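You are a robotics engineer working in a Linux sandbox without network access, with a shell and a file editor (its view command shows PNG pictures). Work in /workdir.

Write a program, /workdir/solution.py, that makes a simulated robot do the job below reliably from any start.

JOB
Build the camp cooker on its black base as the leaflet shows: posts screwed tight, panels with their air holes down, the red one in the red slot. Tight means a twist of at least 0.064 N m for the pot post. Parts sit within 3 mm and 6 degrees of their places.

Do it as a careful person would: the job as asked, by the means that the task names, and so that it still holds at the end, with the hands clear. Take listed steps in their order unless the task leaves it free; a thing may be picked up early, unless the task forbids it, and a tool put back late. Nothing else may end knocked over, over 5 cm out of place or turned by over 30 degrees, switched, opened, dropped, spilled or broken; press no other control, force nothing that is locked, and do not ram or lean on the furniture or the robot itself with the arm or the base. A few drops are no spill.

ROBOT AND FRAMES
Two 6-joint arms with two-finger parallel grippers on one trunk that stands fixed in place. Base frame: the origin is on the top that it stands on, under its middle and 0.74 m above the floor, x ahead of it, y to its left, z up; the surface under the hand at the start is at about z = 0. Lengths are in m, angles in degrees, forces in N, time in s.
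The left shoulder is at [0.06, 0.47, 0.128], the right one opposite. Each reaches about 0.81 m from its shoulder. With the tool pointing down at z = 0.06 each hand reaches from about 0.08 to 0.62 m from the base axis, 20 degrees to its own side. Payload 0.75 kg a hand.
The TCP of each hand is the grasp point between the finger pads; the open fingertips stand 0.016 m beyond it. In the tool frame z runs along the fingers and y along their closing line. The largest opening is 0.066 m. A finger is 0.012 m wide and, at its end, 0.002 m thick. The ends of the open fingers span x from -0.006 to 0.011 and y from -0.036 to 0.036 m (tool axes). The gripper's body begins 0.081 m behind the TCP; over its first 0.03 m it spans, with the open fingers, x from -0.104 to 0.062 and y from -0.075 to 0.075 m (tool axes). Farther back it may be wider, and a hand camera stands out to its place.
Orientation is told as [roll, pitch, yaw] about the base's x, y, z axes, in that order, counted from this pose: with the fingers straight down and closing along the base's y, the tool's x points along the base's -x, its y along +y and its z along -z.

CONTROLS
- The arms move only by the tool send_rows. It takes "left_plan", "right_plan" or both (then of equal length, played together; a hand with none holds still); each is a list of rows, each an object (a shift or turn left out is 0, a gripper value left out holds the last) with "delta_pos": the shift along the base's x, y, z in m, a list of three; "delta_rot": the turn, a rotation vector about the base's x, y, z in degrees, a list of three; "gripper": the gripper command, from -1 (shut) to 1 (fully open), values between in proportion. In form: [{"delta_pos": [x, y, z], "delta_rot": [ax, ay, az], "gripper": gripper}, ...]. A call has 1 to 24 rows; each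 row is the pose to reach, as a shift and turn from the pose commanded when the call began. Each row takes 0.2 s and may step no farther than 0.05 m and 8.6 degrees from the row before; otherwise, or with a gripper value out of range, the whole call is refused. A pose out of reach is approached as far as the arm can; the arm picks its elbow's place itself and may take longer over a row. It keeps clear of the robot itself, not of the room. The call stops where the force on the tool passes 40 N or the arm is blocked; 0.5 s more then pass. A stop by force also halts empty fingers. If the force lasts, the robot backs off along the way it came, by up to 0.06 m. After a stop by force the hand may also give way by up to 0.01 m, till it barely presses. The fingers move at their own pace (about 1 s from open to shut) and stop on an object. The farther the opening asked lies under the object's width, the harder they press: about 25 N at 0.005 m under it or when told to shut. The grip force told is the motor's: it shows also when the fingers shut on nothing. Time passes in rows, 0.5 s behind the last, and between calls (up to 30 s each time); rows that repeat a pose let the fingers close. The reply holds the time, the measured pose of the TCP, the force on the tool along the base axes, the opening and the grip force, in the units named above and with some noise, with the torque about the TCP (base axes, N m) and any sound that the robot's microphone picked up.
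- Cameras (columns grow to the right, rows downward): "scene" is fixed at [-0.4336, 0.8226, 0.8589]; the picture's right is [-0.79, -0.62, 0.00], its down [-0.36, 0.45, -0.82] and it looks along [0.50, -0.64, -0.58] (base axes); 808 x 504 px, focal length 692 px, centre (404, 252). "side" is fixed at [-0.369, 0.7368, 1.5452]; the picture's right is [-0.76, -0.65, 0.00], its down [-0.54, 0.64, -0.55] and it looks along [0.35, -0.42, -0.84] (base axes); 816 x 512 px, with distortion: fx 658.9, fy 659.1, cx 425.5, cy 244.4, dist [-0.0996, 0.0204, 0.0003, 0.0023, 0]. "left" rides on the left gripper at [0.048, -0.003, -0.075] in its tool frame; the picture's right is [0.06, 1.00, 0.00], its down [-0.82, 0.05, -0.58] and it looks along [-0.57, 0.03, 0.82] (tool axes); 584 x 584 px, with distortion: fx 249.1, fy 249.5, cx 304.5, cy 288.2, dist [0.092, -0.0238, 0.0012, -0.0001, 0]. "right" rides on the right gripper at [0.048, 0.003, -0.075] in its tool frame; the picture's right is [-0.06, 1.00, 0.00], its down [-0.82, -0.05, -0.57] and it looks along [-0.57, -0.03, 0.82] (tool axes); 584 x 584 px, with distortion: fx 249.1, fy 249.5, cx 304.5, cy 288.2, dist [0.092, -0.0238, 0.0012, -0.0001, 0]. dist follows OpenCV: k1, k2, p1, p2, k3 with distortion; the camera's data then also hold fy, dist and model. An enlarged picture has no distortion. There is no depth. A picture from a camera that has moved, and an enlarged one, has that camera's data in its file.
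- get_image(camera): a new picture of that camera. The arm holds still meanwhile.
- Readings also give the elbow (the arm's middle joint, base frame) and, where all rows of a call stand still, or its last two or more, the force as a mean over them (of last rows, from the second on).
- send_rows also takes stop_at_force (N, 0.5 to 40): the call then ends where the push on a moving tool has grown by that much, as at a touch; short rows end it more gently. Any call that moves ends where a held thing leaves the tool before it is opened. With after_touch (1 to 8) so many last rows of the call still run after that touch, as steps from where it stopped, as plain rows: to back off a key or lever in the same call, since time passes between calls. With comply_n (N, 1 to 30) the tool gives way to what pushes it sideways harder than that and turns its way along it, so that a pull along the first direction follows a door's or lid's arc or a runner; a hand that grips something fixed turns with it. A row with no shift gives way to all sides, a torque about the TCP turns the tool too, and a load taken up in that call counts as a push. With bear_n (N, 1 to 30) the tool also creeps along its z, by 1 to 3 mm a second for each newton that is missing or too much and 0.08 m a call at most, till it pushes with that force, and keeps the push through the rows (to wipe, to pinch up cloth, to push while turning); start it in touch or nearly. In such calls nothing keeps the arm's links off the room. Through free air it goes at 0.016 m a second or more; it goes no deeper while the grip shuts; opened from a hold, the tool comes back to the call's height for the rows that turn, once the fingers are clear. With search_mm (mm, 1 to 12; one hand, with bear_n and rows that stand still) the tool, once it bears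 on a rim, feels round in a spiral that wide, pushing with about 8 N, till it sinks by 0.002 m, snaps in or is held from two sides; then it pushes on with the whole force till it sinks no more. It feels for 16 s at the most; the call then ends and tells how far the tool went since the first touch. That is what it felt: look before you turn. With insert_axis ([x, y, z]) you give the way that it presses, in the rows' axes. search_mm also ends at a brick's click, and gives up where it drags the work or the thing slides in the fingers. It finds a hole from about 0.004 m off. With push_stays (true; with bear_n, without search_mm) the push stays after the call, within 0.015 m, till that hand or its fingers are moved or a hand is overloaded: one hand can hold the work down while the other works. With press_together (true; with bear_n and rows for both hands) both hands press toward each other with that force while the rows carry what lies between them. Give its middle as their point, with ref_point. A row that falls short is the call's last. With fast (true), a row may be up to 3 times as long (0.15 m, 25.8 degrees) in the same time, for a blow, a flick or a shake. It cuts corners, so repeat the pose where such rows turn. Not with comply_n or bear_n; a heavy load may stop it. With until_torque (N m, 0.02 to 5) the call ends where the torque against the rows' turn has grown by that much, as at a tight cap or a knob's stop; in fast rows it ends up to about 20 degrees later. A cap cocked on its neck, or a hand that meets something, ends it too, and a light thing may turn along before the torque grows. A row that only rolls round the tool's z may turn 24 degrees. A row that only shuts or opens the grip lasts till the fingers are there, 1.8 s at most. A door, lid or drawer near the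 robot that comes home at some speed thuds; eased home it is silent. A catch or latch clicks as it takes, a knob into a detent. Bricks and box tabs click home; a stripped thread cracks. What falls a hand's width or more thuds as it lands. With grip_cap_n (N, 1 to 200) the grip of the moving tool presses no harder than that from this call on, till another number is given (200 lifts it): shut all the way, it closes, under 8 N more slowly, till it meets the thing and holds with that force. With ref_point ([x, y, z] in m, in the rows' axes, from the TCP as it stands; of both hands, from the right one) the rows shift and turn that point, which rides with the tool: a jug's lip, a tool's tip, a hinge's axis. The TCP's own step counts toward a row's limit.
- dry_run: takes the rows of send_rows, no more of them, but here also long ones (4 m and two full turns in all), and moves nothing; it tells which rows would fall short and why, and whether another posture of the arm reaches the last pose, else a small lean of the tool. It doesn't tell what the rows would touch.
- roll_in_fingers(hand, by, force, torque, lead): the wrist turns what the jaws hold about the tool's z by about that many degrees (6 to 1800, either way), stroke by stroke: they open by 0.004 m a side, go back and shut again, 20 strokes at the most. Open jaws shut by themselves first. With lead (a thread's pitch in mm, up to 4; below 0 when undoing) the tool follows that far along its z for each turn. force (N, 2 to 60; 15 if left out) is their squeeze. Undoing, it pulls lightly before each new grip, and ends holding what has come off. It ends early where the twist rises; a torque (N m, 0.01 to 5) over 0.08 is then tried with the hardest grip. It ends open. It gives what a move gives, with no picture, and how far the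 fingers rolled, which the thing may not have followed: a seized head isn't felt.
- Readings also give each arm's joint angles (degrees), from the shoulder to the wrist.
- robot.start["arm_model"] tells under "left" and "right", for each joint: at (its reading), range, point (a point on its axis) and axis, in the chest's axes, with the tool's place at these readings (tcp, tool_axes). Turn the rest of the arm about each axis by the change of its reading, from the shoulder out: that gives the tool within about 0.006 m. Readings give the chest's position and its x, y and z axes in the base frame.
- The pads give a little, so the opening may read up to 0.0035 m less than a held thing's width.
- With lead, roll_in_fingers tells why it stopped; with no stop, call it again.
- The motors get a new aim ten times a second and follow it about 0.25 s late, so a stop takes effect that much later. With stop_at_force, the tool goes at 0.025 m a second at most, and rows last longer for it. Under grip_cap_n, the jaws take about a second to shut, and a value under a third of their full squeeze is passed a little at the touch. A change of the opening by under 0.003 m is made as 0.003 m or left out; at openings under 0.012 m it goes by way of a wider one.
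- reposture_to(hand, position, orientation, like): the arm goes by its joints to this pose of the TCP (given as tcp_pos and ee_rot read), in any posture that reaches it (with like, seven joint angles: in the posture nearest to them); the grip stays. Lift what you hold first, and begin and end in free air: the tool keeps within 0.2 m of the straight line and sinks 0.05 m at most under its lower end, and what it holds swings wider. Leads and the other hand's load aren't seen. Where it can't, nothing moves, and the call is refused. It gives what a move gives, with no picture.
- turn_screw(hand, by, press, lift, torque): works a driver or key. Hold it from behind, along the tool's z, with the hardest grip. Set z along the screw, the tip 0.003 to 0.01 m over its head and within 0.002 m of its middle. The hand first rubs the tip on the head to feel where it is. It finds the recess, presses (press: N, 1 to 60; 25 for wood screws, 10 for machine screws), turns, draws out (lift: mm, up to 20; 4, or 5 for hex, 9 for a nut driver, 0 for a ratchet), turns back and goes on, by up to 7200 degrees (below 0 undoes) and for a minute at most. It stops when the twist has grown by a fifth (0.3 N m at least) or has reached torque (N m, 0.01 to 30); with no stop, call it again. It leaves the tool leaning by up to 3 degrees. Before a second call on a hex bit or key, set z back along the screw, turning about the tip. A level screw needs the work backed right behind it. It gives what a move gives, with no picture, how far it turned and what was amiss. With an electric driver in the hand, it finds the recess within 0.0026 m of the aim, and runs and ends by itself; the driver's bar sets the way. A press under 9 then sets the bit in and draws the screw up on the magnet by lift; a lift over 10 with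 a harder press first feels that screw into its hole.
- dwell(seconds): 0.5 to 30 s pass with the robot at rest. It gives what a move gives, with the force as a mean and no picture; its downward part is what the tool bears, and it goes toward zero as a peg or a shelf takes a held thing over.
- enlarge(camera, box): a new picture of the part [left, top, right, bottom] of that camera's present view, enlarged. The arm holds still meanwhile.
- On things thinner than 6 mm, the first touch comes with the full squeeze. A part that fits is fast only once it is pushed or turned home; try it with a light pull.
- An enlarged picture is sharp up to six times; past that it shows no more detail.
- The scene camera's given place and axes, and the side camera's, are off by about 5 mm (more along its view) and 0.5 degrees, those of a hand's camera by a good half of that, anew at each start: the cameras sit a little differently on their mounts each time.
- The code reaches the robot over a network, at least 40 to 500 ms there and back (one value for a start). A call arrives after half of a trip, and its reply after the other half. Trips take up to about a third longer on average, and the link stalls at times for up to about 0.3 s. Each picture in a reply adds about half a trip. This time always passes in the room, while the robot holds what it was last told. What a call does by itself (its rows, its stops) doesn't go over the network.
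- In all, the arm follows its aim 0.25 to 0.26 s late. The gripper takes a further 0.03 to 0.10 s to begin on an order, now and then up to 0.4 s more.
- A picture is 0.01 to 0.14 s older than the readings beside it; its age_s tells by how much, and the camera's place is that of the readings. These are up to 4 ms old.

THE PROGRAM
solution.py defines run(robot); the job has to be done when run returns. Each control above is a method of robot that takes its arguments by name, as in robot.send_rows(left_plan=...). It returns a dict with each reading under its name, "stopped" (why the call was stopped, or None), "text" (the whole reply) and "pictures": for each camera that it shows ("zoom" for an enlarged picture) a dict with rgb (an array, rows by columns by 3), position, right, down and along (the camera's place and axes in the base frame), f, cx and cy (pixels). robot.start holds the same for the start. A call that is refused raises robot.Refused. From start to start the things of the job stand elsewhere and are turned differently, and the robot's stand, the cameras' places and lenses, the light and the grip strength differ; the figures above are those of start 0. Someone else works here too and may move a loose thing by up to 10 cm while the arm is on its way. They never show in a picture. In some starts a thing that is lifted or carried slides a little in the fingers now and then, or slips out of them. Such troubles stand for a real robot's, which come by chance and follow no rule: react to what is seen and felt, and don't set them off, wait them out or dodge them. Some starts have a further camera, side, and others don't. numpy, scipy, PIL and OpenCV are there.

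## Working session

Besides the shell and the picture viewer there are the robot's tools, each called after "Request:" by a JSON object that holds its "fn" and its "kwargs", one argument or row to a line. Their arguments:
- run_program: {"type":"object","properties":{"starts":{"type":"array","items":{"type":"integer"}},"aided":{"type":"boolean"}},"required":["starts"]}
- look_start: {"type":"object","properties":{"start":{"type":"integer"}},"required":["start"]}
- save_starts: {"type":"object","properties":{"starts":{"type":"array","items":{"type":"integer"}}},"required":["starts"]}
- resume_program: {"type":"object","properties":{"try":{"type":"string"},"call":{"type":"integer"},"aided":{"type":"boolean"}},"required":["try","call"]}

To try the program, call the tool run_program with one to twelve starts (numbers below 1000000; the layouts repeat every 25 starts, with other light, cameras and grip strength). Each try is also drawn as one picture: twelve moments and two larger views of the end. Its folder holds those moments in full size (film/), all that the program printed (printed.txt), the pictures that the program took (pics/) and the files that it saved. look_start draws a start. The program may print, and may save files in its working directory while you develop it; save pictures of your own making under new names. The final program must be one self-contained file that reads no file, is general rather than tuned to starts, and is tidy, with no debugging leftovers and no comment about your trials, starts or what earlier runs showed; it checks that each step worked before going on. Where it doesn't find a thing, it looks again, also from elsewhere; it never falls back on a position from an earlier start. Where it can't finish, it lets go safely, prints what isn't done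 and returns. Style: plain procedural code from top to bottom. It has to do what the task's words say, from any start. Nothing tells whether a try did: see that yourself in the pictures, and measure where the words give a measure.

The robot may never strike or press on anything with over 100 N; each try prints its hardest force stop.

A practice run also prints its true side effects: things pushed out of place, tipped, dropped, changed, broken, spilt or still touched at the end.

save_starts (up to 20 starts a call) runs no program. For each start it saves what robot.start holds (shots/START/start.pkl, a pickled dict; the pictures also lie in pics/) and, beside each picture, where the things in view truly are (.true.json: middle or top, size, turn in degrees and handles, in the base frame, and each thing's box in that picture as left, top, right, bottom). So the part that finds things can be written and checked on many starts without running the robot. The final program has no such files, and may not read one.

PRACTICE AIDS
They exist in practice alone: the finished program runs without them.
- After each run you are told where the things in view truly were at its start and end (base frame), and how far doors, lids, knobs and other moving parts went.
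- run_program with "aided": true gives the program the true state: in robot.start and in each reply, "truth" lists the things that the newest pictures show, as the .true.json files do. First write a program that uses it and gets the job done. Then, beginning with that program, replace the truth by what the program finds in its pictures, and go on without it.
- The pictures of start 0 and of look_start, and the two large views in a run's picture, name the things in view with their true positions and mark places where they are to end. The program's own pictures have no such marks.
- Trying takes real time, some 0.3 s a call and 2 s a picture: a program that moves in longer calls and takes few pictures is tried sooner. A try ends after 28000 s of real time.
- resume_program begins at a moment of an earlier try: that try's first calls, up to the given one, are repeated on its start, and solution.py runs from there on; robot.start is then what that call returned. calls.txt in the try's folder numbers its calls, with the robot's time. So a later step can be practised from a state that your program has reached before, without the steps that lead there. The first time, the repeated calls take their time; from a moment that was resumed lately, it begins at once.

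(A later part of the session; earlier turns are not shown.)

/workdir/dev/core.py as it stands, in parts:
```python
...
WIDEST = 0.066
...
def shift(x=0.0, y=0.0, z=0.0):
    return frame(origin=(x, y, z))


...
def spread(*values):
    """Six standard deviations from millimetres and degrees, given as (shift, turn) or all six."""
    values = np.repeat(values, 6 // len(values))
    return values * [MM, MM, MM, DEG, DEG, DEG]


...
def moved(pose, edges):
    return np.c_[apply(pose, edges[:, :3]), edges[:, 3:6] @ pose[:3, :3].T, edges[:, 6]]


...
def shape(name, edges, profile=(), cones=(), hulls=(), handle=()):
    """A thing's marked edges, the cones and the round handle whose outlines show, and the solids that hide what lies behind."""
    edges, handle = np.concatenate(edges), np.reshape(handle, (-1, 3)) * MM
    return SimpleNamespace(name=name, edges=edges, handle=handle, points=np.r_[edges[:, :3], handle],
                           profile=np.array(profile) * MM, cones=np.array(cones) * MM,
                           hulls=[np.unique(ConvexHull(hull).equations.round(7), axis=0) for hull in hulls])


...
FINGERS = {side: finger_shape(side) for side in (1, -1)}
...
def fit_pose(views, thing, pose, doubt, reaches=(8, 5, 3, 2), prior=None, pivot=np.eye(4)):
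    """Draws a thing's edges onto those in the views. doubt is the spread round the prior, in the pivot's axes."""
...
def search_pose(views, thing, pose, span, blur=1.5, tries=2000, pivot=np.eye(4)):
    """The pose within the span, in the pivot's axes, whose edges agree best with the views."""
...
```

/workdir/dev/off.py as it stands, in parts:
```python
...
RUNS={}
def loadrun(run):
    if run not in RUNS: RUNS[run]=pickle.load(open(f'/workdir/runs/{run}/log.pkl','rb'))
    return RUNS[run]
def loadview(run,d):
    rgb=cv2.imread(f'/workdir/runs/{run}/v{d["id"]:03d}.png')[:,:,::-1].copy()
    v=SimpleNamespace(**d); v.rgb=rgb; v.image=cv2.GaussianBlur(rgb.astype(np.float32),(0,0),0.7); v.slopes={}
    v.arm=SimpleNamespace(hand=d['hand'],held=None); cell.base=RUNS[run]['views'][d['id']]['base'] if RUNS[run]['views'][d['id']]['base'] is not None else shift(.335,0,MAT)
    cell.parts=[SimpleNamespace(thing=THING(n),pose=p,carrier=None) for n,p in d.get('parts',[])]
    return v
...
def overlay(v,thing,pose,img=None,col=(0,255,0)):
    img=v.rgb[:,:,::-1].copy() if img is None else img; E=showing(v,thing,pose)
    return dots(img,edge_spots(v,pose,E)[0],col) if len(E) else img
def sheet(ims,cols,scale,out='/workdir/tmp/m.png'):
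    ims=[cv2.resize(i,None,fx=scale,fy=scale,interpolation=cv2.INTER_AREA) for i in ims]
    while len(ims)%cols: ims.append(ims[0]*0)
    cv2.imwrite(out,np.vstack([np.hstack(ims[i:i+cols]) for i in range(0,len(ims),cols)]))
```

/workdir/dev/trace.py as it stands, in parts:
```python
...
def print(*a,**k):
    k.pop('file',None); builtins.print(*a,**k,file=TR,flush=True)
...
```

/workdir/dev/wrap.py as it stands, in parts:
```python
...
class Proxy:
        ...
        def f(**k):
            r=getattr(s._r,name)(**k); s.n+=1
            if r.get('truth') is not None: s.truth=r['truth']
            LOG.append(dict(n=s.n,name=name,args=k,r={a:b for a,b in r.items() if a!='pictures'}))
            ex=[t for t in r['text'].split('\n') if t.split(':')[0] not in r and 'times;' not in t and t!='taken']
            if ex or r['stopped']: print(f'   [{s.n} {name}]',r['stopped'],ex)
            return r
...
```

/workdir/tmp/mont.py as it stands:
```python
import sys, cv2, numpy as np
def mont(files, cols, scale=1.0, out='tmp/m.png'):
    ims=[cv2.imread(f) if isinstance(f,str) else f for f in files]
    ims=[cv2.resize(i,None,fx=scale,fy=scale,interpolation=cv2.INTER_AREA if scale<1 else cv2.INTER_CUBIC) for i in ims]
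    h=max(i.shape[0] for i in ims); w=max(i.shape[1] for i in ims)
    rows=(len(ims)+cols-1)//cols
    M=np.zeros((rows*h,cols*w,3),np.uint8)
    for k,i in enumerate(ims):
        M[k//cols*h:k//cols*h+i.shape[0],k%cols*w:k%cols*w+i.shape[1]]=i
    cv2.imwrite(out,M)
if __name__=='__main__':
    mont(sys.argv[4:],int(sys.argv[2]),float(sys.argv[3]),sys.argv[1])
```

```bash
cd /workdir && cat dev/off.py && cat dev/trace.py && cat dev/x3.py && cat dev/build.sh && grep -n -i "finger" runs/037_start220/trace.txt | head -30
```

```text
import pickle,sys,numpy as np,cv2
sys.path.insert(0,'/workdir/dev'); sys.path.insert(0,'/workdir/tmp')
import core
from core import *
from mont import mont
np.set_printoptions(precision=2,suppress=True,linewidth=220)
S6=np.array([1e3,1e3,1e3,57.296,57.296,57.296])
cell.parts=[]
RUNS={}
def loadrun(run):
    if run not in RUNS: RUNS[run]=pickle.load(open(f'/workdir/runs/{run}/log.pkl','rb'))
    return RUNS[run]
def loadview(run,d):
    rgb=cv2.imread(f'/workdir/runs/{run}/v{d["id"]:03d}.png')[:,:,::-1].copy()
    v=SimpleNamespace(**d); v.rgb=rgb; v.image=cv2.GaussianBlur(rgb.astype(np.float32),(0,0),0.7); v.slopes={}
    v.arm=SimpleNamespace(hand=d['hand'],held=None); cell.base=RUNS[run]['views'][d['id']]['base'] if RUNS[run]['views'][d['id']]['base'] is not None else shift(.335,0,MAT)
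    cell.parts=[SimpleNamespace(thing=THING(n),pose=p,carrier=None) for n,p in d.get('parts',[])]
    return v
def THING(n): return [t for t in vars(core).values() if isinstance(t,SimpleNamespace) and getattr(t,'name',0)==n][0]
def dots(img,uv,col=(0,255,0),r=20):
    for u in uv:
        if np.all(np.abs(u)<3000): cv2.circle(img,(int(u[0]*16),int(u[1]*16)),r,col,-1,cv2.LINE_AA,4)
    return img
def overlay(v,thing,pose,img=None,col=(0,255,0)):
    img=v.rgb[:,:,::-1].copy() if img is None else img; E=showing(v,thing,pose)
    return dots(img,edge_spots(v,pose,E)[0],col) if len(E) else img
def sheet(ims,cols,scale,out='/workdir/tmp/m.png'):
    ims=[cv2.resize(i,None,fx=scale,fy=scale,interpolation=cv2.INTER_AREA) for i in ims]
    while len(ims)%cols: ims.append(ims[0]*0)
    cv2.imwrite(out,np.vstack([np.hstack(ims[i:i+cols]) for i in range(0,len(ims),cols)]))
# ---- whole-job tracing
import builtins
TR=open('trace.txt','w')
def print(*a,**k):
    k.pop('file',None); builtins.print(*a,**k,file=TR,flush=True)
def say(*a): print(*a); builtins.print(*a)
def now(): return f'c{cell.robot.n} t{cell.reading["clock"]:.0f}'
def F(x): return '['+' '.join(f'{v:.1f}' for v in x)+']'
def err(arm,goal,p): return (gap(true_tool(arm)@shift(*p),goal@shift(*p))*S6)
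def _wrap(name,after=None,before=None):
    f=globals()[name]
    def g(*a,**k):
        if before: before(*a,**k)
        r=f(*a,**k)
        if after: after(r,*a,**k)
        return r
    globals()[name]=g
def _moved(tag):
    def h(r,arm,goal,*a,**k):
        p=a[0] if tag=='settle' and a else PAD
        print(f'   {tag:6s} {now()} off',F(-err(arm,goal,p)),'z %.1f'%(true_tool(arm)[2,3]*1e3),'F',F(arm.force))
    return h
_wrap('creep',_moved('creep')); _wrap('settle',_moved('settle'))
_wrap('set_opening',lambda r,arm,w,**k: print(f'   grip   {now()} {w*1e3:.0f} -> {arm.opening*1e3:.1f} {cell.reading[arm.hand+"_finger_force"]}N'))
_wrap('roll_to',lambda r,arm,part,roll,*a,**k: print(f'   roll   {now()} to {roll/DEG:.0f} at {arm.joints[5]*arm.clockwise/DEG:.0f} off',F(-err(arm,screwing_grip(arm,part,arm.joints[5]*arm.clockwise),PAD)),f'open {arm.opening*1e3:.1f} F',F(arm.force),'Mz',cell.reading[arm.hand+'_moment'][2]))
_wrap('take',before=lambda plan,part: print(f' take {part.thing.name} {now()} {plan.arm.hand} cost {plan.cost:.1f} at',F(plan.start[:3,3]*1e3),'grip',F(apply(plan.grip,PAD)*1e3),f'lean {180-tilt_of(plan.grip)/DEG:.0f}'))
_wrap('slide',before=lambda plan,part: say(f' slide {part.thing.name} {now()} {plan.arm.hand} cost {plan.cost:.1f} lean {180-tilt_of(plan.grip)/DEG:.0f}'))
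_wrap('put',before=lambda plan,part: print(f' put {now()}',F(plan.seat[:3,3]*1e3)))
_wrap('release',before=lambda plan,part: print(f' release {now()}'))
_wrap('look_for',before=lambda part,last=None: say(f' look_for {part.thing.name} {now()}',None if last is None else F(last[:3,3]*1e3)),after=lambda r,part,last=None: say('   found',F(part.pose[:3,3]*1e3),f'tilt {tilt_of(part.pose)/DEG:.0f}'))
_wrap('off_seat',lambda r,thing,pose,seat: print(f'   off_seat beside {r[0]*1e3:.1f} above {r[1]*1e3:.1f} tilt {tilt_of(pose)/DEG:.1f}'))
_wrap('is_seated',lambda r,arm,part,seat: (print(f' seated {r} {now()}'),rel(part.thing,seat)))
_wrap('examine',lambda r,views,thing,pose,racked=False: print(f'   examine {thing.name} {racked} {r[0]:.2f}',F(r[1][:3,3]*1e3)))
NAMES={'pot post':POST,'priming pan':PAN,'red can stove':STOVE,'copper filler cover':COVER,'pot ring':RING,'tall windscreen panel':TALL_PANEL,'low windscreen panel':RED_PANEL,'blue brew pot':POT,'blue brew lid':LID}
def rel(name,seat):
    b=[t for t in cell.robot.truth or [] if t['name']=='cooker base']
    if not b: return
    B=shift(*b[0]['centre'][:2],MAT)@spin((b[0]['yaw']+90)*DEG); T=[t for t in cell.robot.truth if getattr(NAMES.get(t['name']),'name',0)==name.name]
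    if T:
        t=min(T,key=lambda t:norm(apply(inv(B),t['centre'])[:2]-seat[:2,3])); print('   TRUTH',name.name,F((apply(inv(B),t['centre'])-seat[:3,3]-[0,0,t['size'][2]/2])*1e3),'yaw',t['yaw'],'tilt',t['tilt'],'base',b[0]['centre'],b[0]['yaw'],'panels',[x['tilt'] for x in cell.robot.truth if 'panel' in x['name'] and x['foot_top_z'][0]>0.015])

_wrap('plan_wedge',lambda r,part,seat: print(f' plan_wedge {now()} {r.arm.hand} cost {r.cost:.1f} pad',F(apply(r.grip,PAD)*1e3),'axis',F(np.degrees(np.arcsin(r.grip[:2,2]))),'room',F(np.sort(clearances(apply(cell.base@r.seat@r.grip,hand_points(part.thing.clear)),obstacles(part)))[:2]*1e3)))
_wrap('stands_firm',lambda r,part,seat,w: print(f'   firm {r} {now()} lean %.1f yaw %.2f'%(apply(inv(seat)@part.pose,[0,0,part.thing.top])[1]*1e3,wrap(bearing(part.pose[:3,0])-bearing(seat[:3,0]),np.pi)/DEG)))
_wrap('recover',before=lambda plan,part: say(f' RECOVER {part.thing.name} {now()} {__import__("sys").exc_info()[1]!r} open {plan.arm.opening*1e3:.1f}'))
ALL=list(STEPS); _attempt=attempt; _run=run
def attempt(name,action,*a):
    print('==',name,now())
    def act(*a):
        try: action(*a)
        except Exception as e: say('FAILED',name,now(),repr(e)); traceback.print_exc(file=TR); raise
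    ok=_attempt(name,act,*a); k=[s[0] for s in ALL].index(name)+1 if name in [s[0] for s in ALL] else 0
    if ok and k==3 and any(p.pose is None for p in cell.parts): say('missing',[p.thing.name for p in cell.parts if p.pose is None])
    if ok and k>=3: checkpoint('%02d'%k,step=k)
    if ok and k==len(ALL): say('finished',now())
    return ok
def body(robot):
    if CK:
        m=restore(robot); k=m['step'] if 'step' in m else min(m['k']+3,len(ALL)-1); STEPS[:]=ALL[k:]; globals()['start_up']=lambda robot: None
    _run(robot)
def run(robot): dev_run(robot,body)
#!/bin/bash
# usage: build.sh [experiment [checkpoint]]  -> solution.py
cd /workdir
python3 - "$@" <<'Q'
import sys,glob,os,base64,zlib
parts=sorted(glob.glob('src/[0-9]*.py'))
t=''.join(open(f).read() for f in parts)
t=t.replace('#PARTS\n',open('src/parts.py').read())
open('dev/core.py','w').write(t)
if len(sys.argv)>1:
    t+='\nCK=%r\n'%(base64.b64encode(zlib.compress(open(sys.argv[2],'rb').read())).decode() if len(sys.argv)>2 else None)
    t+=open('dev/wrap.py').read()+open('dev/trace.py').read()+open(sys.argv[1]).read()
open('solution.py','w').write(t.rstrip()+'\n')
Q
python3 -c "import ast;ast.parse(open('/workdir/solution.py').read())"
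6:      fit1 c7 v[3] finger share 0.96 n 77 at [-0.96  2.28  3.4 ] tilt 0.2 d [-0.96  2.28  3.4  -0.03 -0.17 -0.19]
7:      fit2 c7 v[4] finger share 0.95 n 60 at [-0.45  2.27  2.21] tilt 0.1 d [-0.45  2.27  2.21 -0.   -0.09 -0.17]
23:      fit12 c42 v[18] finger share 0.48 n 33 at [ 0.93  0.37 -9.84] tilt 0.0 d [ 0.93  0.37 -9.84 -0.01  0.02  0.  ]
24:      fit13 c42 v[19] finger share 0.60 n 33 at [ 1.32 -0.61 -8.71] tilt 0.2 d [ 1.32 -0.61 -8.71 -0.12  0.1   0.09]
25:FAILED calibrating the left arm c42 t87 Trouble('the left camera does not show its fingers')
37:    raise Trouble("the %s camera does not show its fingers" % arm.hand)
38:<run_path>.Trouble: the left camera does not show its fingers
39:calibrating the left arm: the left camera does not show its fingers
49:      fit14 c52 v[20] finger share 0.48 n 33 at [ 0.96  0.38 -9.98] tilt 0.1 d [ 0.96  0.38 -9.98  0.06  0.01 -0.03]
50:      fit15 c52 v[21] finger share 0.60 n 33 at [ 1.32 -0.6  -8.7 ] tilt 0.2 d [ 1.32 -0.6  -8.7  -0.12  0.1   0.09]
51:FAILED calibrating the left arm c52 t102 Trouble('the left camera does not show its fingers')
63:    raise Trouble("the %s camera does not show its fingers" % arm.hand)
64:<run_path>.Trouble: the left camera does not show its fingers
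65:calibrating the left arm: the left camera does not show its fingers
75:      fit16 c62 v[22] finger share 0.51 n 35 at [ 0.94  0.37 -9.88] tilt 0.0 d [ 0.94  0.37 -9.88 -0.    0.01 -0.01]
76:      fit17 c62 v[23] finger share 0.60 n 33 at [ 1.32 -0.6  -8.7 ] tilt 0.2 d [ 1.32 -0.6  -8.7  -0.12  0.1   0.1 ]
77:FAILED calibrating the left arm c62 t116 Trouble('the left camera does not show its fingers')
89:    raise Trouble("the %s camera does not show its fingers" % arm.hand)
90:<run_path>.Trouble: the left camera does not show its fingers
91:calibrating the left arm: the left camera does not show its fingers
101:      fit18 c72 v[24] finger share 0.51 n 35 at [ 0.91  0.38 -9.8 ] tilt 0.0 d [ 0.91  0.38 -9.8  -0.03  0.02  0.02]
102:      fit19 c72 v[25] finger share 0.60 n 33 at [ 1.32 -0.61 -8.72] tilt 0.2 d [ 1.32 -0.61 -8.72 -0.12  0.1   0.09]
103:FAILED calibrating the left arm c72 t131 Trouble('the left camera does not show its fingers')
115:    raise Trouble("the %s camera does not show its fingers" % arm.hand)
116:<run_path>.Trouble: the left camera does not show its fingers
117:calibrating the left arm: the left camera does not show its fingers
```

```bash
cd /workdir && cat dev/fits.py; cat tmp/potchk.py; cat tmp/sub.py; ls runs | tail -30; df -h /workdir | tail -1
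```

```text
from off import *
# usage: fits.py run cols scale fitnumbers...
run=sys.argv[1]; d=loadrun(run); ims=[]
for n in sys.argv[4:]:
    if n[0]=='v': ims.append(cv2.imread(f'/workdir/runs/{run}/v{int(n[1:]):03d}.png')); continue
    f=[f for f in d['fits'] if f['n']==int(n)][0]; v=loadview(run,f['views'][0]); img=overlay(v,THING(f['thing']),f['pose'])
    cv2.putText(img,f"{n} {f['thing']} {f['share']:.2f}",(5,20),0,0.7,(255,255,0),2); ims.append(img)
sheet([cv2.resize(i,(584,584)) for i in ims],int(sys.argv[2]),float(sys.argv[3]))
import sys,glob; sys.path.insert(0,'/workdir/dev')
from off import *
def test(run,f,n=4):
    v=loadview(run,f['views'][0]); core.look=lambda *a,**k: v
    pose=[p.pose for p in cell.parts if p.thing.name=='pot'][0]
    out=[]; _fp=core.fit_pose; sh=[]
    def fp(*a,**k):
        r=_fp(*a,**k); sh.append(r.share); return r
    core.fit_pose=fp
    for k in range(n):
        sh.clear(); P=sight_standing(None,POT,pose,0,[])
        out.append('None' if P is None else f'{max(sh):.2f}/{len(sh)} yaw {bearing(P[:3,0])/DEG:.1f} {apply(inv(cell.base)@P,[0,0,0.07])[:2]*1e3}')
    core.fit_pose=_fp
    print(run,f['n'],f"{f['share']:.2f} yaw {bearing(f['pose'][:3,0])/DEG:.1f}",out)
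d=loadrun('035_start149'); test('035_start149',d['fits'][1],8)
for p in sorted(glob.glob('/workdir/runs/034_start*/log.pkl')):
    run=p.split('/')[-2]; F=[f for f in loadrun(run)['fits'] if f['thing']=='pot' and len(f['views'])==1 and f['pose'][2,3]>0.08 and np.allclose(f['doubt'],loose_doubt(POT))]
    if F: test(run,F[-1],3)
    RUNS.clear()
def sub(f,a,b):
    f='/workdir/'+f; t=open(f).read(); assert t.count(a)==1,(f,a,t.count(a)); open(f,'w').write(t.replace(a,b))
def between(f,a,b,new):
    f='/workdir/'+f; t=open(f).read(); i=t.index(a); j=t.index(b,i) if b else len(t); open(f,'w').write(t[:i]+new+t[j:])
033_start133
033_start135
033_start136
033_start137
034_start139
034_start140
034_start141
034_start142
034_start143
034_start144
034_start146
034_start147
034_start148
034_start149
034_start152
034_start158
035_start149
036_start149
037_start200
037_start201
037_start203
037_start204
037_start205
037_start206
037_start209
037_start213
037_start215
037_start216
037_start220
037_start224
/dev/vda        252G   16G   66G  20% /
```

```bash
cd /workdir && cat dev/wrap.py && cat > tmp/fing.py <<'E'
import sys,glob,os; sys.path.insert(0,'/workdir/dev')
from off import *
out=[]
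for p in sorted(glob.glob('/workdir/runs/0[23]*/log.pkl')):
    run=p.split('/')[-2]
    try: d=loadrun(run)
    except Exception as e: continue
    F=[f for f in d.get('fits',[]) if f['thing']=='finger'][:4]
    if F: print(run,[(round(f['share'],2),(f['pose'][:3,3]*1e3).round(1).tolist()) for f in F])
    RUNS.clear()
E
python3 tmp/fing.py
```

```text
# ======== development wrapper
import pickle, time, os, traceback
np.set_printoptions(precision=2,suppress=True,linewidth=220)
S6=np.array([1e3,1e3,1e3,57.296,57.296,57.296])
LOG=[]; TRUTH={}; NFIT=[0]; DEV=SimpleNamespace(draw=True,save=True,nview=0)
class Proxy:
    def __init__(s,r): s._r=r; s.start=r.start; s.Refused=r.Refused; s.n=0; s.truth=r.start.get('truth')
    def __getattr__(s,name):
        def f(**k):
            r=getattr(s._r,name)(**k); s.n+=1
            if r.get('truth') is not None: s.truth=r['truth']
            LOG.append(dict(n=s.n,name=name,args=k,r={a:b for a,b in r.items() if a!='pictures'}))
            ex=[t for t in r['text'].split('\n') if t.split(':')[0] not in r and 'times;' not in t and t!='taken']
            if ex or r['stopped']: print(f'   [{s.n} {name}]',r['stopped'],ex)
            return r
        return f
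def truth(name,near=None):
    T=[t for t in cell.robot.truth or [] if name in t['name']]
    if near is not None: T=sorted(T,key=lambda t:norm(np.array(t['centre'])-near))[:1]
    return [(t['centre'],t['yaw'],t['tilt']) for t in T]
T0={}
def to_world(p):
    b=T0['cooker base'][0]; return apply(cell.base@inv(shift(b['centre'][0],b['centre'][1],MAT)@spin((b['yaw']+90)*DEG)),p)
def calib_report(arm):
    u=arm.unknowns; print(arm.hand,'base',untwist(cell.base)*S6,'stand',u[:6]*S6,'zero',u[6:12]/DEG,'sag',u[12:18]/DEG,'mount',u[18:]*S6)
    R=np.array([untwist(inv(s.base)@inv(true_tool(arm,s.joints)@true_mount(arm))@cell.base)*S6 for s in arm.sightings])
    print('   n',len(R),'res rms',np.sqrt((R**2).mean(0)),'max',abs(R).max(0))
def packview(v): return dict(hand=v.arm.hand,joints=v.joints,opening=v.opening,dist=v.dist,fx=v.fx,fy=v.fy,cx=v.cx,cy=v.cy,tool=v.tool,camera=v.camera,id=v.id,parts=[(p.thing.name,pose_of(p)) for p in cell.parts])
VIEWS={}; FITS=[]
_mv=make_view
def make_view(arm,picture):
    v=_mv(arm,picture); DEV.nview+=1; v.id=DEV.nview; v.rgb=picture['rgb']; v.call=cell.robot.n; VIEWS[v.id]=dict(packview(v),call=v.call,truth=cell.robot.truth,base=cell.base)
    if DEV.save: cv2.imwrite(f'v{v.id:03d}.png',picture['rgb'][:,:,::-1])
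    return v
def overlay(v,thing,pose,img=None,col=(0,255,0)):
    img=v.rgb[:,:,::-1].copy() if img is None else img; E=showing(v,thing,pose)
    if len(E):
        for u in edge_spots(v,pose,E)[0]: cv2.circle(img,(int(u[0]*16),int(u[1]*16)),18,col,-1,cv2.LINE_AA,4)
    return img
_fp=fit_pose
def fit_pose(views,thing,pose,doubt,reaches=(8,5,3,2),prior=None,pivot=np.eye(4)):
    f=_fp(views,thing,pose,doubt,reaches,prior,pivot); NFIT[0]+=1
    FITS.append(dict(n=NFIT[0],views=[packview(v) for v in views],pivot=pivot,thing=thing.name,pose0=pose,prior=prior,doubt=doubt,pose=f.pose,share=f.share,count=f.count))
    if DEV.draw: print(f'      fit{NFIT[0]} c{cell.robot.n} v{[v.id for v in views]} {thing.name} share {f.share:.2f} n {f.count} at',f.pose[:3,3]*1e3,f'tilt {tilt_of(f.pose)/DEG:.1f} d',gap(pose if prior is None else prior,f.pose)*S6)
    return f
def dev_run(robot,body):
    t0=time.time(); c0=time.process_time()
    for t in robot.start.get('truth') or []: T0.setdefault(t['name'],[]).append(t)
    try: body(Proxy(robot))
    except Exception: traceback.print_exc(file=__import__('sys').stdout)
    print('real',round(time.time()-t0),'cpu',round(time.process_time()-c0))
    pickle.dump(dict(log=LOG,views=VIEWS,fits=FITS,extra=getattr(DEV,'extra',None),start={a:b for a,b in robot.start.items() if a!='pictures'}),open('log.pkl','wb'))
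def checkpoint(name,**more):
    keep={k:v for k,v in vars(cell).items() if k not in('robot','reading','views')}
    for a in cell.arms: a.lens.rgb=None; a.lens.slopes={}; a.lens.image=np.zeros(a.lens.image.shape[:2]+(0,),np.float32)
    class P(pickle.Pickler):
        def persistent_id(s,o):
            if isinstance(o,SimpleNamespace) and hasattr(o,'edges') and hasattr(o,'hulls'): return o.name
    with open(f'ck_{name}.pkl','wb') as f: P(f).dump(dict(cell=keep,n=cell.robot.n,T0=T0,more=more,nview=DEV.nview))
    print(f'## checkpoint {name} at call {cell.robot.n} clock {cell.reading["clock"]}')
def restore(robot):
    import base64,io,zlib
    class U(pickle.Unpickler):
        def persistent_load(s,n): return [t for t in globals().values() if isinstance(t,SimpleNamespace) and hasattr(t,'hulls') and t.name==n][0]
    d=U(io.BytesIO(zlib.decompress(base64.b64decode(CK)))).load()
    vars(cell).update(d['cell']); cell.robot=robot; robot.n=d['n']; T0.clear(); T0.update(d['T0']); DEV.nview=d['nview']; take_reading(robot.start)
    return d['more']
def state(arm,tag=''):
    T=true_tool(arm); print(f'  {tag} c{cell.robot.n} t{cell.reading["clock"]} {arm.hand} at',T[:3,3]*1e3,'open',round(arm.opening*1e3,1),'grip',cell.reading[arm.hand+'_finger_force'],'F',arm.force,'M',cell.reading[arm.hand+'_moment'])
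025_start101 [(1.0, [-1.3, 1.7, 2.7]), (0.97, [-0.8, 1.6, 1.7]), (0.92, [-5.1, -0.0, 9.5]), (0.99, [-4.7, -0.0, 8.5])]
025_start102 [(0.87, [-0.4, -2.5, 0.8]), (0.97, [0.1, -2.5, -0.3]), (0.95, [-1.8, -1.9, -0.8]), (1.0, [-1.3, -1.9, -1.9])]
025_start104 [(0.94, [-0.9, -1.6, 1.7]), (0.98, [-0.4, -1.6, 0.7]), (0.82, [-0.8, 2.0, -0.3]), (1.0, [-0.2, 2.0, -1.4])]
025_start105 [(0.86, [2.2, -1.5, 1.9]), (0.97, [2.7, -1.5, 0.7]), (0.86, [-5.4, 1.2, 4.0]), (0.97, [-4.8, 1.2, 2.8])]
025_start107 [(0.88, [-0.6, -2.4, 3.1]), (0.97, [0.0, -2.4, 1.8]), (0.92, [-0.6, 0.3, -1.1]), (0.98, [-0.1, 0.3, -2.1])]
025_start108 [(0.95, [3.3, 3.1, -4.7]), (0.96, [3.8, 3.1, -5.7]), (0.84, [-3.6, 0.3, 4.2]), (0.97, [-3.0, 0.3, 3.0])]
026_start101 [(1.0, [-1.2, 1.7, 2.7]), (0.97, [-0.8, 1.6, 1.7]), (0.92, [-5.1, -0.0, 9.5]), (0.99, [-4.7, -0.0, 8.5])]
026_start102 [(0.88, [-0.4, -2.5, 0.8]), (0.97, [0.1, -2.5, -0.3]), (0.95, [-1.8, -1.9, -0.8]), (0.98, [-1.3, -1.9, -1.9])]
026_start104 [(0.94, [-0.9, -1.6, 1.7]), (0.98, [-0.4, -1.6, 0.7]), (0.82, [-0.8, 2.0, -0.3]), (1.0, [-0.2, 2.0, -1.4])]
026_start105 [(0.85, [2.2, -1.5, 1.9]), (0.97, [2.7, -1.5, 0.7]), (0.88, [-5.3, 1.2, 3.9]), (1.0, [-4.8, 1.2, 2.8])]
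027_start101 [(1.0, [-1.2, 1.7, 2.7]), (0.97, [-0.8, 1.6, 1.7]), (0.93, [-5.1, -0.0, 9.5]), (0.99, [-4.7, -0.0, 8.5])]
027_start102 [(0.9, [-0.4, -2.5, 0.8]), (0.97, [0.1, -2.5, -0.3]), (0.95, [-1.8, -1.9, -0.8]), (1.0, [-1.3, -1.9, -1.9])]
027_start104 [(0.94, [-0.9, -1.6, 1.7]), (0.98, [-0.4, -1.6, 0.7]), (0.8, [-0.8, 2.0, -0.3]), (0.98, [-0.2, 2.0, -1.4])]
027_start105 [(0.86, [2.2, -1.5, 1.8]), (0.97, [2.7, -1.5, 0.7]), (0.88, [-5.3, 1.2, 3.9]), (1.0, [-4.8, 1.2, 2.8])]
028_start101 [(1.0, [-1.2, 1.7, 2.7]), (0.97, [-0.8, 1.6, 1.7]), (0.93, [-5.1, -0.0, 9.5]), (0.97, [-4.7, -0.0, 8.5])]
028_start102 [(0.88, [-0.4, -2.5, 0.8]), (0.97, [0.1, -2.5, -0.3]), (0.95, [-1.8, -1.9, -0.8]), (0.98, [-1.3, -1.9, -1.9])]
028_start104 [(0.92, [-0.9, -1.6, 1.7]), (0.98, [-0.4, -1.6, 0.7]), (0.82, [-0.8, 2.0, -0.3]), (1.0, [-0.2, 2.0, -1.4])]
028_start105 [(0.85, [2.2, -1.5, 1.8]), (0.97, [2.7, -1.5, 0.7]), (0.88, [-5.4, 1.2, 3.9]), (1.0, [-4.8, 1.2, 2.8])]
029_start101 [(1.0, [-1.2, 1.7, 2.7]), (0.97, [-0.8, 1.6, 1.7]), (0.93, [-5.1, -0.0, 9.5]), (0.99, [-4.7, -0.0, 8.5])]
029_start102 [(0.88, [-0.4, -2.5, 0.8]), (0.97, [0.1, -2.5, -0.3]), (0.95, [-1.8, -1.9, -0.8]), (0.97, [-1.3, -1.9, -1.9])]
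029_start104 [(0.94, [-0.9, -1.6, 1.7]), (0.98, [-0.4, -1.6, 0.7]), (0.79, [-0.8, 2.0, -0.3]), (1.0, [-0.2, 2.0, -1.4])]
030_start101 [(1.0, [-1.2, 1.7, 2.7]), (0.97, [-0.8, 1.6, 1.7]), (0.92, [-5.1, -0.0, 9.4]), (0.99, [-4.7, -0.0, 8.5])]
030_start102 [(0.88, [-0.4, -2.5, 0.8]), (0.97, [0.1, -2.5, -0.3]), (0.95, [-1.8, -1.9, -0.8]), (0.97, [-1.3, -1.9, -1.9])]
030_start104 [(0.94, [-0.9, -1.6, 1.7]), (0.98, [-0.4, -1.6, 0.7]), (0.82, [-0.8, 2.0, -0.3]), (1.0, [-0.2, 2.0, -1.4])]
031_start101 [(1.0, [-1.2, 1.7, 2.7]), (0.97, [-0.8, 1.6, 1.7]), (0.93, [-5.1, -0.0, 9.5]), (0.97, [-4.7, -0.0, 8.5])]
031_start102 [(0.88, [-0.4, -2.5, 0.8]), (0.97, [0.1, -2.5, -0.3]), (0.95, [-1.8, -1.9, -0.8]), (0.98, [-1.3, -1.9, -1.9])]
031_start104 [(0.92, [-0.9, -1.6, 1.7]), (0.98, [-0.4, -1.6, 0.7]), (0.8, [-0.8, 2.0, -0.3]), (1.0, [-0.2, 2.0, -1.4])]
032_start100 [(0.95, [-3.2, -2.6, 0.7]), (1.0, [-2.7, -2.6, -0.4]), (0.97, [-1.9, 2.4, 2.1]), (0.98, [-1.4, 2.4, 1.0])]
032_start103 [(0.92, [-0.2, 2.6, 0.4]), (0.95, [0.3, 2.6, -0.6]), (0.93, [0.8, 2.4, -0.8]), (0.98, [1.3, 2.4, -2.0])]
032_start105 [(0.85, [2.2, -1.5, 1.9]), (0.97, [2.7, -1.5, 0.7]), (0.88, [-5.3, 1.2, 3.9]), (1.0, [-4.8, 1.2, 2.8])]
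032_start106 [(0.99, [4.1, 2.7, 2.1]), (1.0, [4.6, 2.7, 0.9]), (0.95, [0.5, 0.5, 2.5]), (0.98, [1.0, 0.4, 1.4])]
032_start109 [(0.92, [-1.2, 1.5, 0.9]), (0.98, [-0.7, 1.5, -0.3]), (0.87, [-3.5, -0.8, 4.8]), (0.97, [-3.0, -0.7, 3.7])]
032_start113 [(0.93, [0.5, 3.2, 8.2]), (0.97, [1.0, 3.2, 7.0]), (0.92, [-4.2, -1.6, 2.1]), (0.97, [-3.6, -1.6, 0.9])]
032_start120 [(0.97, [1.6, 0.2, -1.8]), (0.95, [2.1, 0.3, -3.1]), (0.94, [-5.5, -0.4, 5.6]), (0.97, [-5.0, -0.4, 4.5])]
032_start123 [(0.97, [1.1, -0.8, -4.0]), (0.95, [1.6, -0.8, -5.1]), (0.96, [-3.0, -3.6, 2.5]), (0.98, [-2.4, -3.6, 1.3])]
033_start126 [(0.94, [-0.2, 0.1, 1.1]), (0.97, [0.3, 0.1, -0.0]), (0.92, [-4.1, 2.2, 1.5]), (0.97, [-3.6, 2.1, 0.5])]
033_start127 [(0.91, [2.5, -0.7, -0.9]), (0.89, [3.0, -0.7, -2.0]), (0.96, [0.2, -2.9, 6.8]), (0.97, [0.7, -2.9, 5.5])]
033_start129 [(0.93, [0.7, -1.9, 4.2]), (0.97, [1.2, -1.9, 3.0]), (0.81, [-1.9, 0.4, 1.8]), (0.95, [-1.4, 0.4, 0.7])]
033_start132 [(0.95, [1.7, -0.5, -2.1]), (0.98, [2.3, -0.5, -3.4]), (0.94, [-5.1, -1.6, 2.4]), (0.98, [-4.6, -1.6, 1.4])]
033_start133 [(0.96, [-0.9, 0.1, 3.5]), (1.0, [-0.5, 0.1, 2.4]), (0.95, [0.4, 1.0, -3.8]), (0.97, [0.9, 0.9, -4.9])]
033_start135 [(0.97, [-0.4, 0.1, 2.5]), (0.97, [0.0, 0.1, 1.4]), (0.94, [0.3, 0.7, 0.1]), (0.97, [0.8, 0.7, -0.9])]
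033_start136 [(0.91, [-0.9, -0.3, 4.3]), (0.99, [-0.4, -0.3, 3.3]), (0.88, [-3.0, -1.0, 4.8]), (0.94, [-2.6, -1.0, 3.9])]
033_start137 [(0.95, [1.6, 1.3, -3.0]), (0.93, [2.1, 1.4, -4.3]), (0.91, [-3.0, 3.1, 2.6]), (0.97, [-2.5, 3.1, 1.6])]
034_start139 [(0.96, [-0.6, -0.1, 5.9]), (0.94, [-0.2, -0.0, 4.8]), (0.91, [-4.5, -2.2, 2.5]), (0.97, [-3.9, -2.2, 1.2])]
034_start140 [(0.95, [1.4, -1.0, -2.2]), (0.98, [1.9, -0.9, -3.4]), (0.97, [3.0, -1.1, 0.8]), (0.97, [3.5, -1.1, -0.4])]
034_start141 [(0.94, [-0.2, -1.9, 4.0]), (0.98, [0.3, -1.9, 2.8]), (0.9, [0.3, 0.1, 0.8]), (0.97, [0.8, 0.1, -0.4])]
034_start142 [(0.9, [-0.4, 0.1, 3.2]), (0.91, [0.1, 0.1, 2.0]), (0.91, [-2.3, -3.0, 5.5]), (0.97, [-1.9, -3.0, 4.4])]
034_start143 [(0.96, [0.6, -2.1, -0.4]), (0.98, [1.1, -2.0, -1.5]), (0.91, [4.5, -2.5, 1.4]), (1.0, [5.0, -2.4, 0.2])]
034_start144 [(0.87, [3.1, -1.1, -1.3]), (0.88, [3.5, -1.0, -2.3]), (0.96, [4.0, -2.8, -0.4]), (0.95, [4.5, -2.8, -1.6])]
034_start146 [(0.96, [1.6, -1.9, 1.5]), (0.94, [2.1, -1.9, 0.4]), (0.87, [-1.5, -0.8, 1.3]), (0.97, [-0.9, -0.8, 0.1])]
034_start147 [(0.95, [-3.7, 1.3, 0.3]), (0.97, [-3.2, 1.4, -0.5]), (0.87, [-1.5, -0.3, 0.6]), (0.95, [-1.0, -0.3, -0.5])]
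034_start148 [(0.97, [-0.5, -2.6, 2.7]), (0.95, [0.0, -2.5, 1.6]), (0.96, [-3.0, -3.1, 8.8]), (0.99, [-2.4, -3.1, 7.5])]
034_start149 [(0.96, [3.0, -1.9, -6.1]), (0.87, [3.5, -1.9, -7.2]), (0.97, [-3.3, -2.3, 1.1]), (1.0, [-2.7, -2.2, -0.1])]
034_start152 [(0.93, [-1.3, 0.8, 8.8]), (0.97, [-0.8, 0.8, 7.7]), (0.93, [-0.6, 3.0, 5.8]), (0.99, [-0.1, 3.0, 4.7])]
034_start158 [(0.96, [-0.1, 0.3, 2.1]), (0.98, [0.4, 0.3, 0.9]), (0.81, [-1.6, -0.8, 4.0]), (0.98, [-1.1, -0.8, 2.8])]
037_start200 [(0.92, [-0.7, -2.6, 1.9]), (0.98, [-0.2, -2.6, 0.9]), (0.97, [0.7, -3.1, 0.6]), (0.97, [1.2, -3.0, -0.6])]
037_start201 [(0.86, [2.4, 0.6, 1.7]), (0.93, [2.9, 0.7, 0.5]), (0.6, [-2.4, 3.6, 1.0]), (0.61, [-2.4, 2.5, 1.3])]
037_start203 [(0.99, [-0.7, 0.2, 6.6]), (0.93, [-0.2, 0.2, 5.5]), (0.95, [-0.1, 1.0, -0.1]), (0.98, [0.4, 1.0, -1.1])]
037_start204 [(0.79, [-1.6, 2.2, 3.1]), (0.94, [-1.1, 2.3, 1.9]), (0.65, [2.8, -1.7, 2.3]), (0.97, [3.2, -1.6, 1.3])]
037_start205 [(1.0, [-4.4, -2.1, -0.3]), (1.0, [-3.9, -2.1, -1.4]), (0.93, [0.8, -1.0, -0.2]), (0.98, [1.2, -1.0, -1.3])]
037_start206 [(0.96, [-1.4, 0.6, -0.8]), (0.98, [-0.9, 0.6, -1.9]), (0.95, [0.2, -4.2, 1.6]), (0.98, [0.7, -4.2, 0.5])]
037_start209 [(0.91, [3.3, 3.3, 2.7]), (0.93, [3.7, 3.4, 1.4]), (0.95, [0.9, -0.8, -0.6]), (0.95, [1.4, -0.8, -1.7])]
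037_start213 [(0.9, [-4.7, 1.7, 0.4]), (0.95, [-4.1, 1.7, -0.7]), (0.93, [1.7, -4.1, -1.9]), (0.98, [2.2, -4.1, -3.1])]
037_start215 [(0.96, [0.6, 0.6, 3.9]), (0.98, [1.1, 0.6, 2.7]), (0.96, [2.0, -3.4, -1.9]), (0.96, [2.4, -3.4, -3.1])]
037_start216 [(0.94, [-4.9, 1.0, 3.9]), (0.95, [-4.4, 1.0, 2.9]), (0.92, [0.7, -0.8, -1.6]), (0.98, [1.1, -0.8, -2.6])]
037_start220 [(0.96, [-1.0, 2.3, 3.4]), (0.95, [-0.4, 2.3, 2.2]), (0.48, [0.9, 0.4, -9.8]), (0.6, [1.3, -0.6, -8.7])]
037_start224 [(0.91, [-4.0, -0.4, 6.6]), (0.99, [-3.4, -0.4, 5.4]), (0.95, [-0.4, -2.6, 1.5]), (0.97, [0.1, -2.6, 0.2])]
```

```bash
cd /workdir && cat > tmp/fing2.py <<'E'
import sys,glob,os; sys.path.insert(0,'/workdir/dev')
from off import *
ims=[]
for run in sys.argv[1:]:
    d=loadrun(run)
    F=[f for f in d['fits'] if f['thing']=='finger'][2:4]
    for f,w in zip(F,(0.03,WIDEST)):
        v=loadview(run,f['views'][0]); 
        th=shape('finger',[moved(shift(y=s*w/2),FINGERS[s].edges) for s in (1,-1)])
        img=overlay(v,th,f['pose']); cv2.putText(img,f"{run} {f['share']:.2f} open {v.opening*1e3:.1f}",(5,20),0,0.6,(255,255,0),2); ims.append(img)
sheet(ims,2,0.9)
E
python3 tmp/fing2.py 037_start201 037_start220
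```

```text
(no output)
```

View /workdir/tmp/m.png

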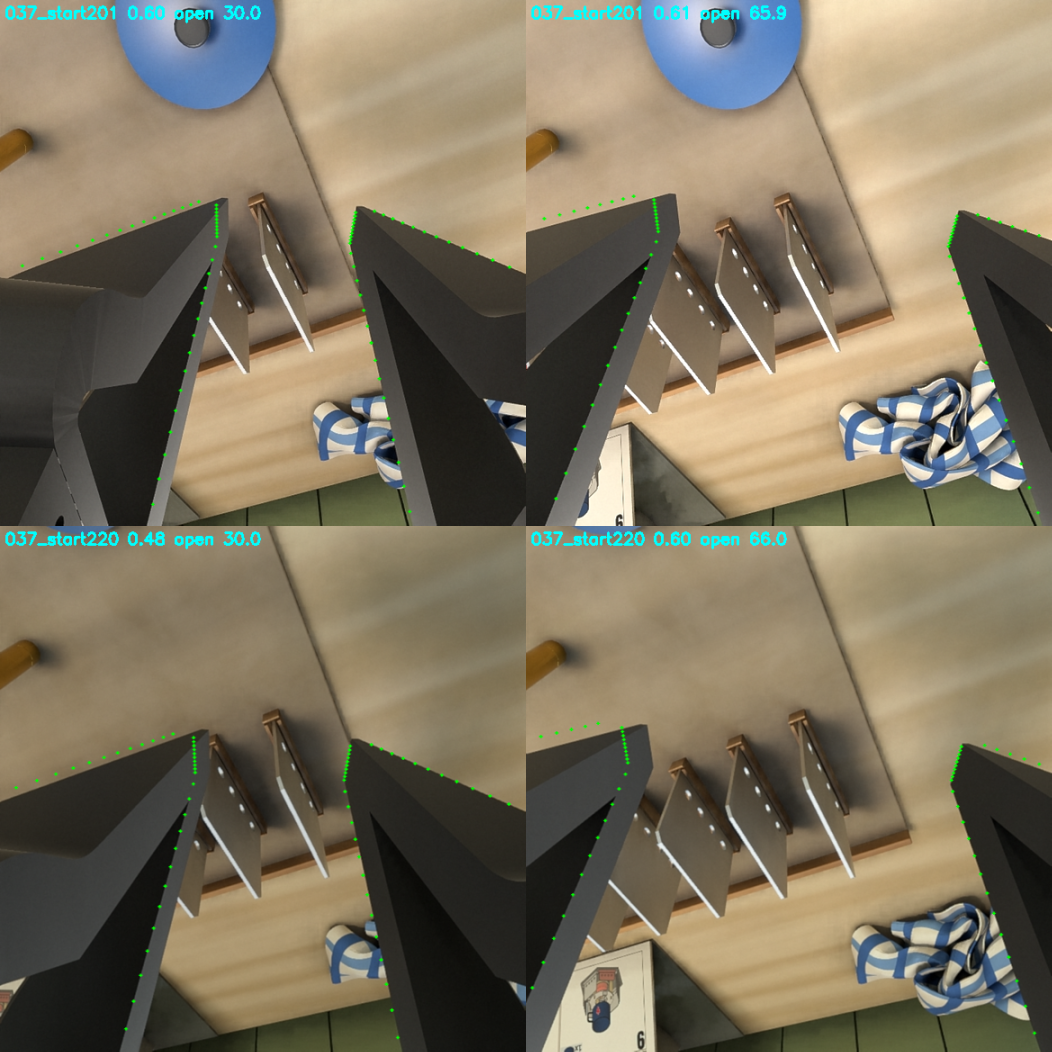

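```bash
cd /workdir && cat > tmp/fing3.py <<'E'
import sys,glob,os,time; sys.path.insert(0,'/workdir/dev')
from off import *
for p in sorted(glob.glob('/workdir/runs/03[347]*/log.pkl'))[::-1]:
    run=p.split('/')[-2]; d=loadrun(run)
    F=[f for f in d['fits'] if f['thing']=='finger'][:4]
    for pair in (F[:2],F[2:]):
        views=[(loadview(run,f['views'][0]),shape('finger',[moved(shift(y=s*w/2),FINGERS[s].edges) for s in (1,-1)])) for f,w in zip(pair,(0.03,WIDEST))]
        res=[]
        for view,fingers in views:
            for blur in (4,2.5,1.5):
                pose=search_pose([view],fingers,np.eye(4),spread(10,7,14,0,0,0),blur,5000)
                fits=[]
                for v,fg in views:
                    fits.append(fit_pose([v],fg,pose,spread(3,0.25),prior=np.eye(4))); pose=fits[-1].pose
                res.append((round(fits[0].share+fits[1].share,2),(pose[:3,3]*1e3).round(1).tolist()))
        print(run,[r[0] for r in res],max(res)[1],(pair[1]['pose'][:3,3]*1e3).round(1))
    RUNS.clear()
E
time python3 tmp/fing3.py
```

```text
037_start224 [1.9, 1.9, 1.9, 1.9, 1.9, 1.9] [-3.4, -0.4, 5.4] [-3.4 -0.4  5.4]
037_start224 [1.92, 1.92, 1.92, 1.92, 1.92, 1.92] [0.1, -2.6, 0.2] [ 0.1 -2.6  0.2]
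037_start220 [1.91, 1.91, 1.91, 1.91, 1.91, 1.91] [-0.4, 2.3, 2.2] [-0.4  2.3  2.2]
037_start220 [1.06, 1.87, 1.87, 1.87, 1.87, 1.87] [-2.4, 2.3, -1.9] [ 1.3 -0.6 -8.7]
037_start216 [1.89, 1.89, 1.89, 1.89, 1.89, 1.89] [-4.4, 1.0, 3.0] [-4.4  1.   2.9]
037_start216 [1.9, 1.9, 1.9, 1.9, 1.89, 1.89] [1.1, -0.8, -2.6] [ 1.1 -0.8 -2.6]
037_start215 [1.95, 1.95, 1.95, 1.95, 1.95, 1.95] [1.1, 0.6, 2.7] [1.1 0.6 2.7]
037_start215 [1.93, 1.93, 1.93, 1.93, 1.93, 1.93] [2.4, -3.4, -3.1] [ 2.4 -3.4 -3.1]
037_start213 [1.85, 1.85, 1.85, 1.85, 1.85, 1.85] [-4.1, 1.7, -0.7] [-4.1  1.7 -0.7]
037_start213 [1.92, 1.92, 1.92, 1.92, 1.92, 1.92] [2.2, -4.1, -3.1] [ 2.2 -4.1 -3.1]
037_start209 [1.84, 1.84, 1.84, 1.84, 1.84, 1.84] [3.7, 3.4, 1.4] [3.7 3.4 1.4]
037_start209 [1.9, 1.9, 1.9, 1.9, 1.9, 1.9] [1.4, -0.8, -1.7] [ 1.4 -0.8 -1.7]
037_start206 [1.93, 1.93, 1.93, 1.94, 1.94, 1.93] [-0.9, 0.6, -1.9] [-0.9  0.6 -1.9]
037_start206 [1.93, 1.93, 1.93, 1.93, 1.93, 1.93] [0.7, -4.2, 0.5] [ 0.7 -4.2  0.5]
037_start205 [2.0, 2.0, 2.0, 2.0, 2.0, 2.0] [-3.9, -2.1, -1.4] [-3.9 -2.1 -1.4]
037_start205 [1.93, 1.93, 1.9, 1.9, 1.92, 1.92] [1.2, -1.0, -1.3] [ 1.2 -1.  -1.3]
037_start204 [1.74, 1.72, 1.72, 1.72, 1.72, 1.72] [-1.1, 2.3, 1.9] [-1.1  2.3  1.9]
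037_start204 [1.61, 1.61, 1.61, 1.61, 1.61, 1.61] [3.2, -1.6, 1.3] [ 3.2 -1.6  1.3]
037_start203 [1.93, 1.91, 1.93, 1.93, 1.91, 1.91] [-0.2, 0.2, 5.5] [-0.2  0.2  5.5]
037_start203 [1.93, 1.93, 1.93, 1.93, 1.93, 1.93] [0.4, 1.0, -1.1] [ 0.4  1.  -1.1]
037_start201 [1.8, 1.81, 1.8, 1.8, 1.78, 1.8] [2.9, 0.7, 0.5] [2.9 0.7 0.5]
037_start201 [1.76, 1.21, 1.76, 1.76, 1.76, 1.76] [-5.6, 5.4, 8.7] [-2.4  2.5  1.3]
037_start200 [1.91, 1.91, 1.91, 1.91, 1.91, 1.91] [-0.2, -2.6, 0.9] [-0.2 -2.6  0.9]
037_start200 [1.94, 1.94, 1.94, 1.94, 1.94, 1.94] [1.2, -3.0, -0.6] [ 1.2 -3.  -0.6]
034_start158 [1.95, 1.95, 1.95, 1.95, 1.95, 1.95] [0.4, 0.3, 0.9] [0.4 0.3 0.9]
034_start158 [1.78, 1.8, 1.8, 1.8, 1.8, 1.8] [-1.1, -0.7, 2.8] [-1.1 -0.8  2.8]
034_start152 [1.9, 1.9, 1.9, 1.9, 1.9, 1.9] [-0.8, 0.8, 7.7] [-0.8  0.8  7.7]
034_start152 [1.91, 1.91, 1.91, 1.91, 1.91, 1.91] [-0.1, 3.0, 4.7] [-0.1  3.   4.7]
034_start149 [1.83, 1.83, 1.83, 1.83, 1.83, 1.83] [3.5, -1.9, -7.2] [ 3.5 -1.9 -7.2]
034_start149 [1.97, 1.97, 1.97, 1.97, 1.97, 1.97] [-2.7, -2.2, -0.1] [-2.7 -2.2 -0.1]
034_start148 [1.93, 1.93, 1.93, 1.93, 1.93, 1.93] [0.0, -2.5, 1.7] [ 0.  -2.5  1.6]
034_start148 [1.95, 1.95, 1.95, 1.95, 1.95, 1.95] [-2.4, -3.1, 7.5] [-2.4 -3.1  7.5]
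034_start147 [1.92, 1.92, 1.92, 1.92, 1.92, 1.92] [-3.2, 1.4, -0.5] [-3.2  1.4 -0.5]
034_start147 [1.82, 1.82, 1.82, 1.82, 1.82, 1.82] [-1.0, -0.3, -0.5] [-1.  -0.3 -0.5]
034_start146 [1.9, 1.9, 1.9, 1.9, 1.88, 1.9] [2.1, -1.9, 0.4] [ 2.1 -1.9  0.4]
034_start146 [1.84, 1.84, 1.84, 1.84, 1.85, 1.85] [-0.9, -0.8, 0.1] [-0.9 -0.8  0.1]
034_start144 [1.77, 1.75, 1.75, 1.75, 1.76, 1.75] [3.5, -1.0, -2.3] [ 3.5 -1.  -2.3]
034_start144 [1.91, 1.91, 1.9, 1.91, 1.91, 1.91] [4.5, -2.8, -1.6] [ 4.5 -2.8 -1.6]
034_start143 [1.94, 1.94, 1.94, 1.94, 1.94, 1.94] [1.1, -2.0, -1.5] [ 1.1 -2.  -1.5]
034_start143 [1.92, 1.91, 1.91, 1.91, 1.92, 1.91] [5.0, -2.4, 0.2] [ 5.  -2.4  0.2]
034_start142 [1.81, 1.81, 1.81, 1.81, 1.81, 1.81] [0.1, 0.1, 2.0] [0.1 0.1 2. ]
034_start142 [1.88, 1.88, 1.88, 1.88, 1.88, 1.88] [-1.9, -3.0, 4.4] [-1.9 -3.   4.4]
034_start141 [1.92, 1.92, 1.92, 1.92, 1.92, 1.92] [0.3, -1.9, 2.8] [ 0.3 -1.9  2.8]
034_start141 [1.88, 1.88, 1.88, 1.88, 1.88, 1.88] [0.8, 0.1, -0.4] [ 0.8  0.1 -0.4]
034_start140 [1.93, 1.93, 1.93, 1.93, 1.93, 1.93] [1.9, -0.9, -3.4] [ 1.9 -0.9 -3.4]
034_start140 [1.94, 1.94, 1.94, 1.94, 1.94, 1.94] [3.5, -1.1, -0.4] [ 3.5 -1.1 -0.4]
034_start139 [1.9, 1.9, 1.9, 1.9, 1.9, 1.89] [-0.2, -0.0, 4.8] [-0.2 -0.   4.8]
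034_start139 [1.88, 1.88, 1.88, 1.88, 1.88, 1.88] [-3.9, -2.2, 1.2] [-3.9 -2.2  1.2]
033_start137 [1.88, 1.88, 1.88, 1.88, 1.88, 1.88] [2.1, 1.4, -4.3] [ 2.1  1.4 -4.3]
033_start137 [1.85, 1.87, 1.88, 1.87, 1.85, 1.85] [-2.5, 3.1, 1.6] [-2.5  3.1  1.6]
033_start136 [1.9, 1.9, 1.9, 1.9, 1.9, 1.9] [-0.4, -0.3, 3.3] [-0.4 -0.3  3.3]
033_start136 [1.82, 1.82, 1.82, 1.82, 1.82, 1.82] [-2.6, -1.0, 3.9] [-2.6 -1.   3.9]
033_start135 [1.94, 1.94, 1.94, 1.94, 1.94, 1.94] [0.0, 0.1, 1.4] [0.  0.1 1.4]
033_start135 [1.9, 1.9, 1.9, 1.9, 1.9, 1.9] [0.8, 0.7, -0.9] [ 0.8  0.7 -0.9]
033_start133 [1.96, 1.96, 1.96, 1.96, 1.96, 1.96] [-0.5, 0.1, 2.4] [-0.5  0.1  2.4]
033_start133 [1.91, 1.91, 1.91, 1.91, 1.91, 1.91] [0.9, 0.9, -4.9] [ 0.9  0.9 -4.9]
033_start132 [1.94, 1.93, 1.93, 1.93, 1.93, 1.93] [2.3, -0.5, -3.4] [ 2.3 -0.5 -3.4]
033_start132 [1.92, 1.92, 1.92, 1.92, 1.92, 1.92] [-4.6, -1.6, 1.4] [-4.6 -1.6  1.4]
033_start129 [1.91, 1.91, 1.89, 1.89, 1.91, 1.91] [1.2, -1.9, 3.0] [ 1.2 -1.9  3. ]
033_start129 [1.76, 1.76, 1.76, 1.76, 1.76, 1.76] [-1.4, 0.4, 0.7] [-1.4  0.4  0.7]
033_start127 [1.81, 1.78, 1.81, 1.79, 1.83, 1.81] [2.9, -0.7, -2.0] [ 3.  -0.7 -2. ]
033_start127 [1.93, 1.93, 1.93, 1.93, 1.93, 1.93] [0.7, -2.9, 5.6] [ 0.7 -2.9  5.5]
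033_start126 [1.9, 1.9, 1.9, 1.9, 1.9, 1.9] [0.3, 0.1, -0.0] [ 0.3  0.1 -0. ]
033_start126 [1.89, 1.89, 1.89, 1.89, 1.89, 1.89] [-3.6, 2.1, 0.5] [-3.6  2.1  0.5]
real	0m55.920s
user	0m51.683s
sys	0m1.287s
```

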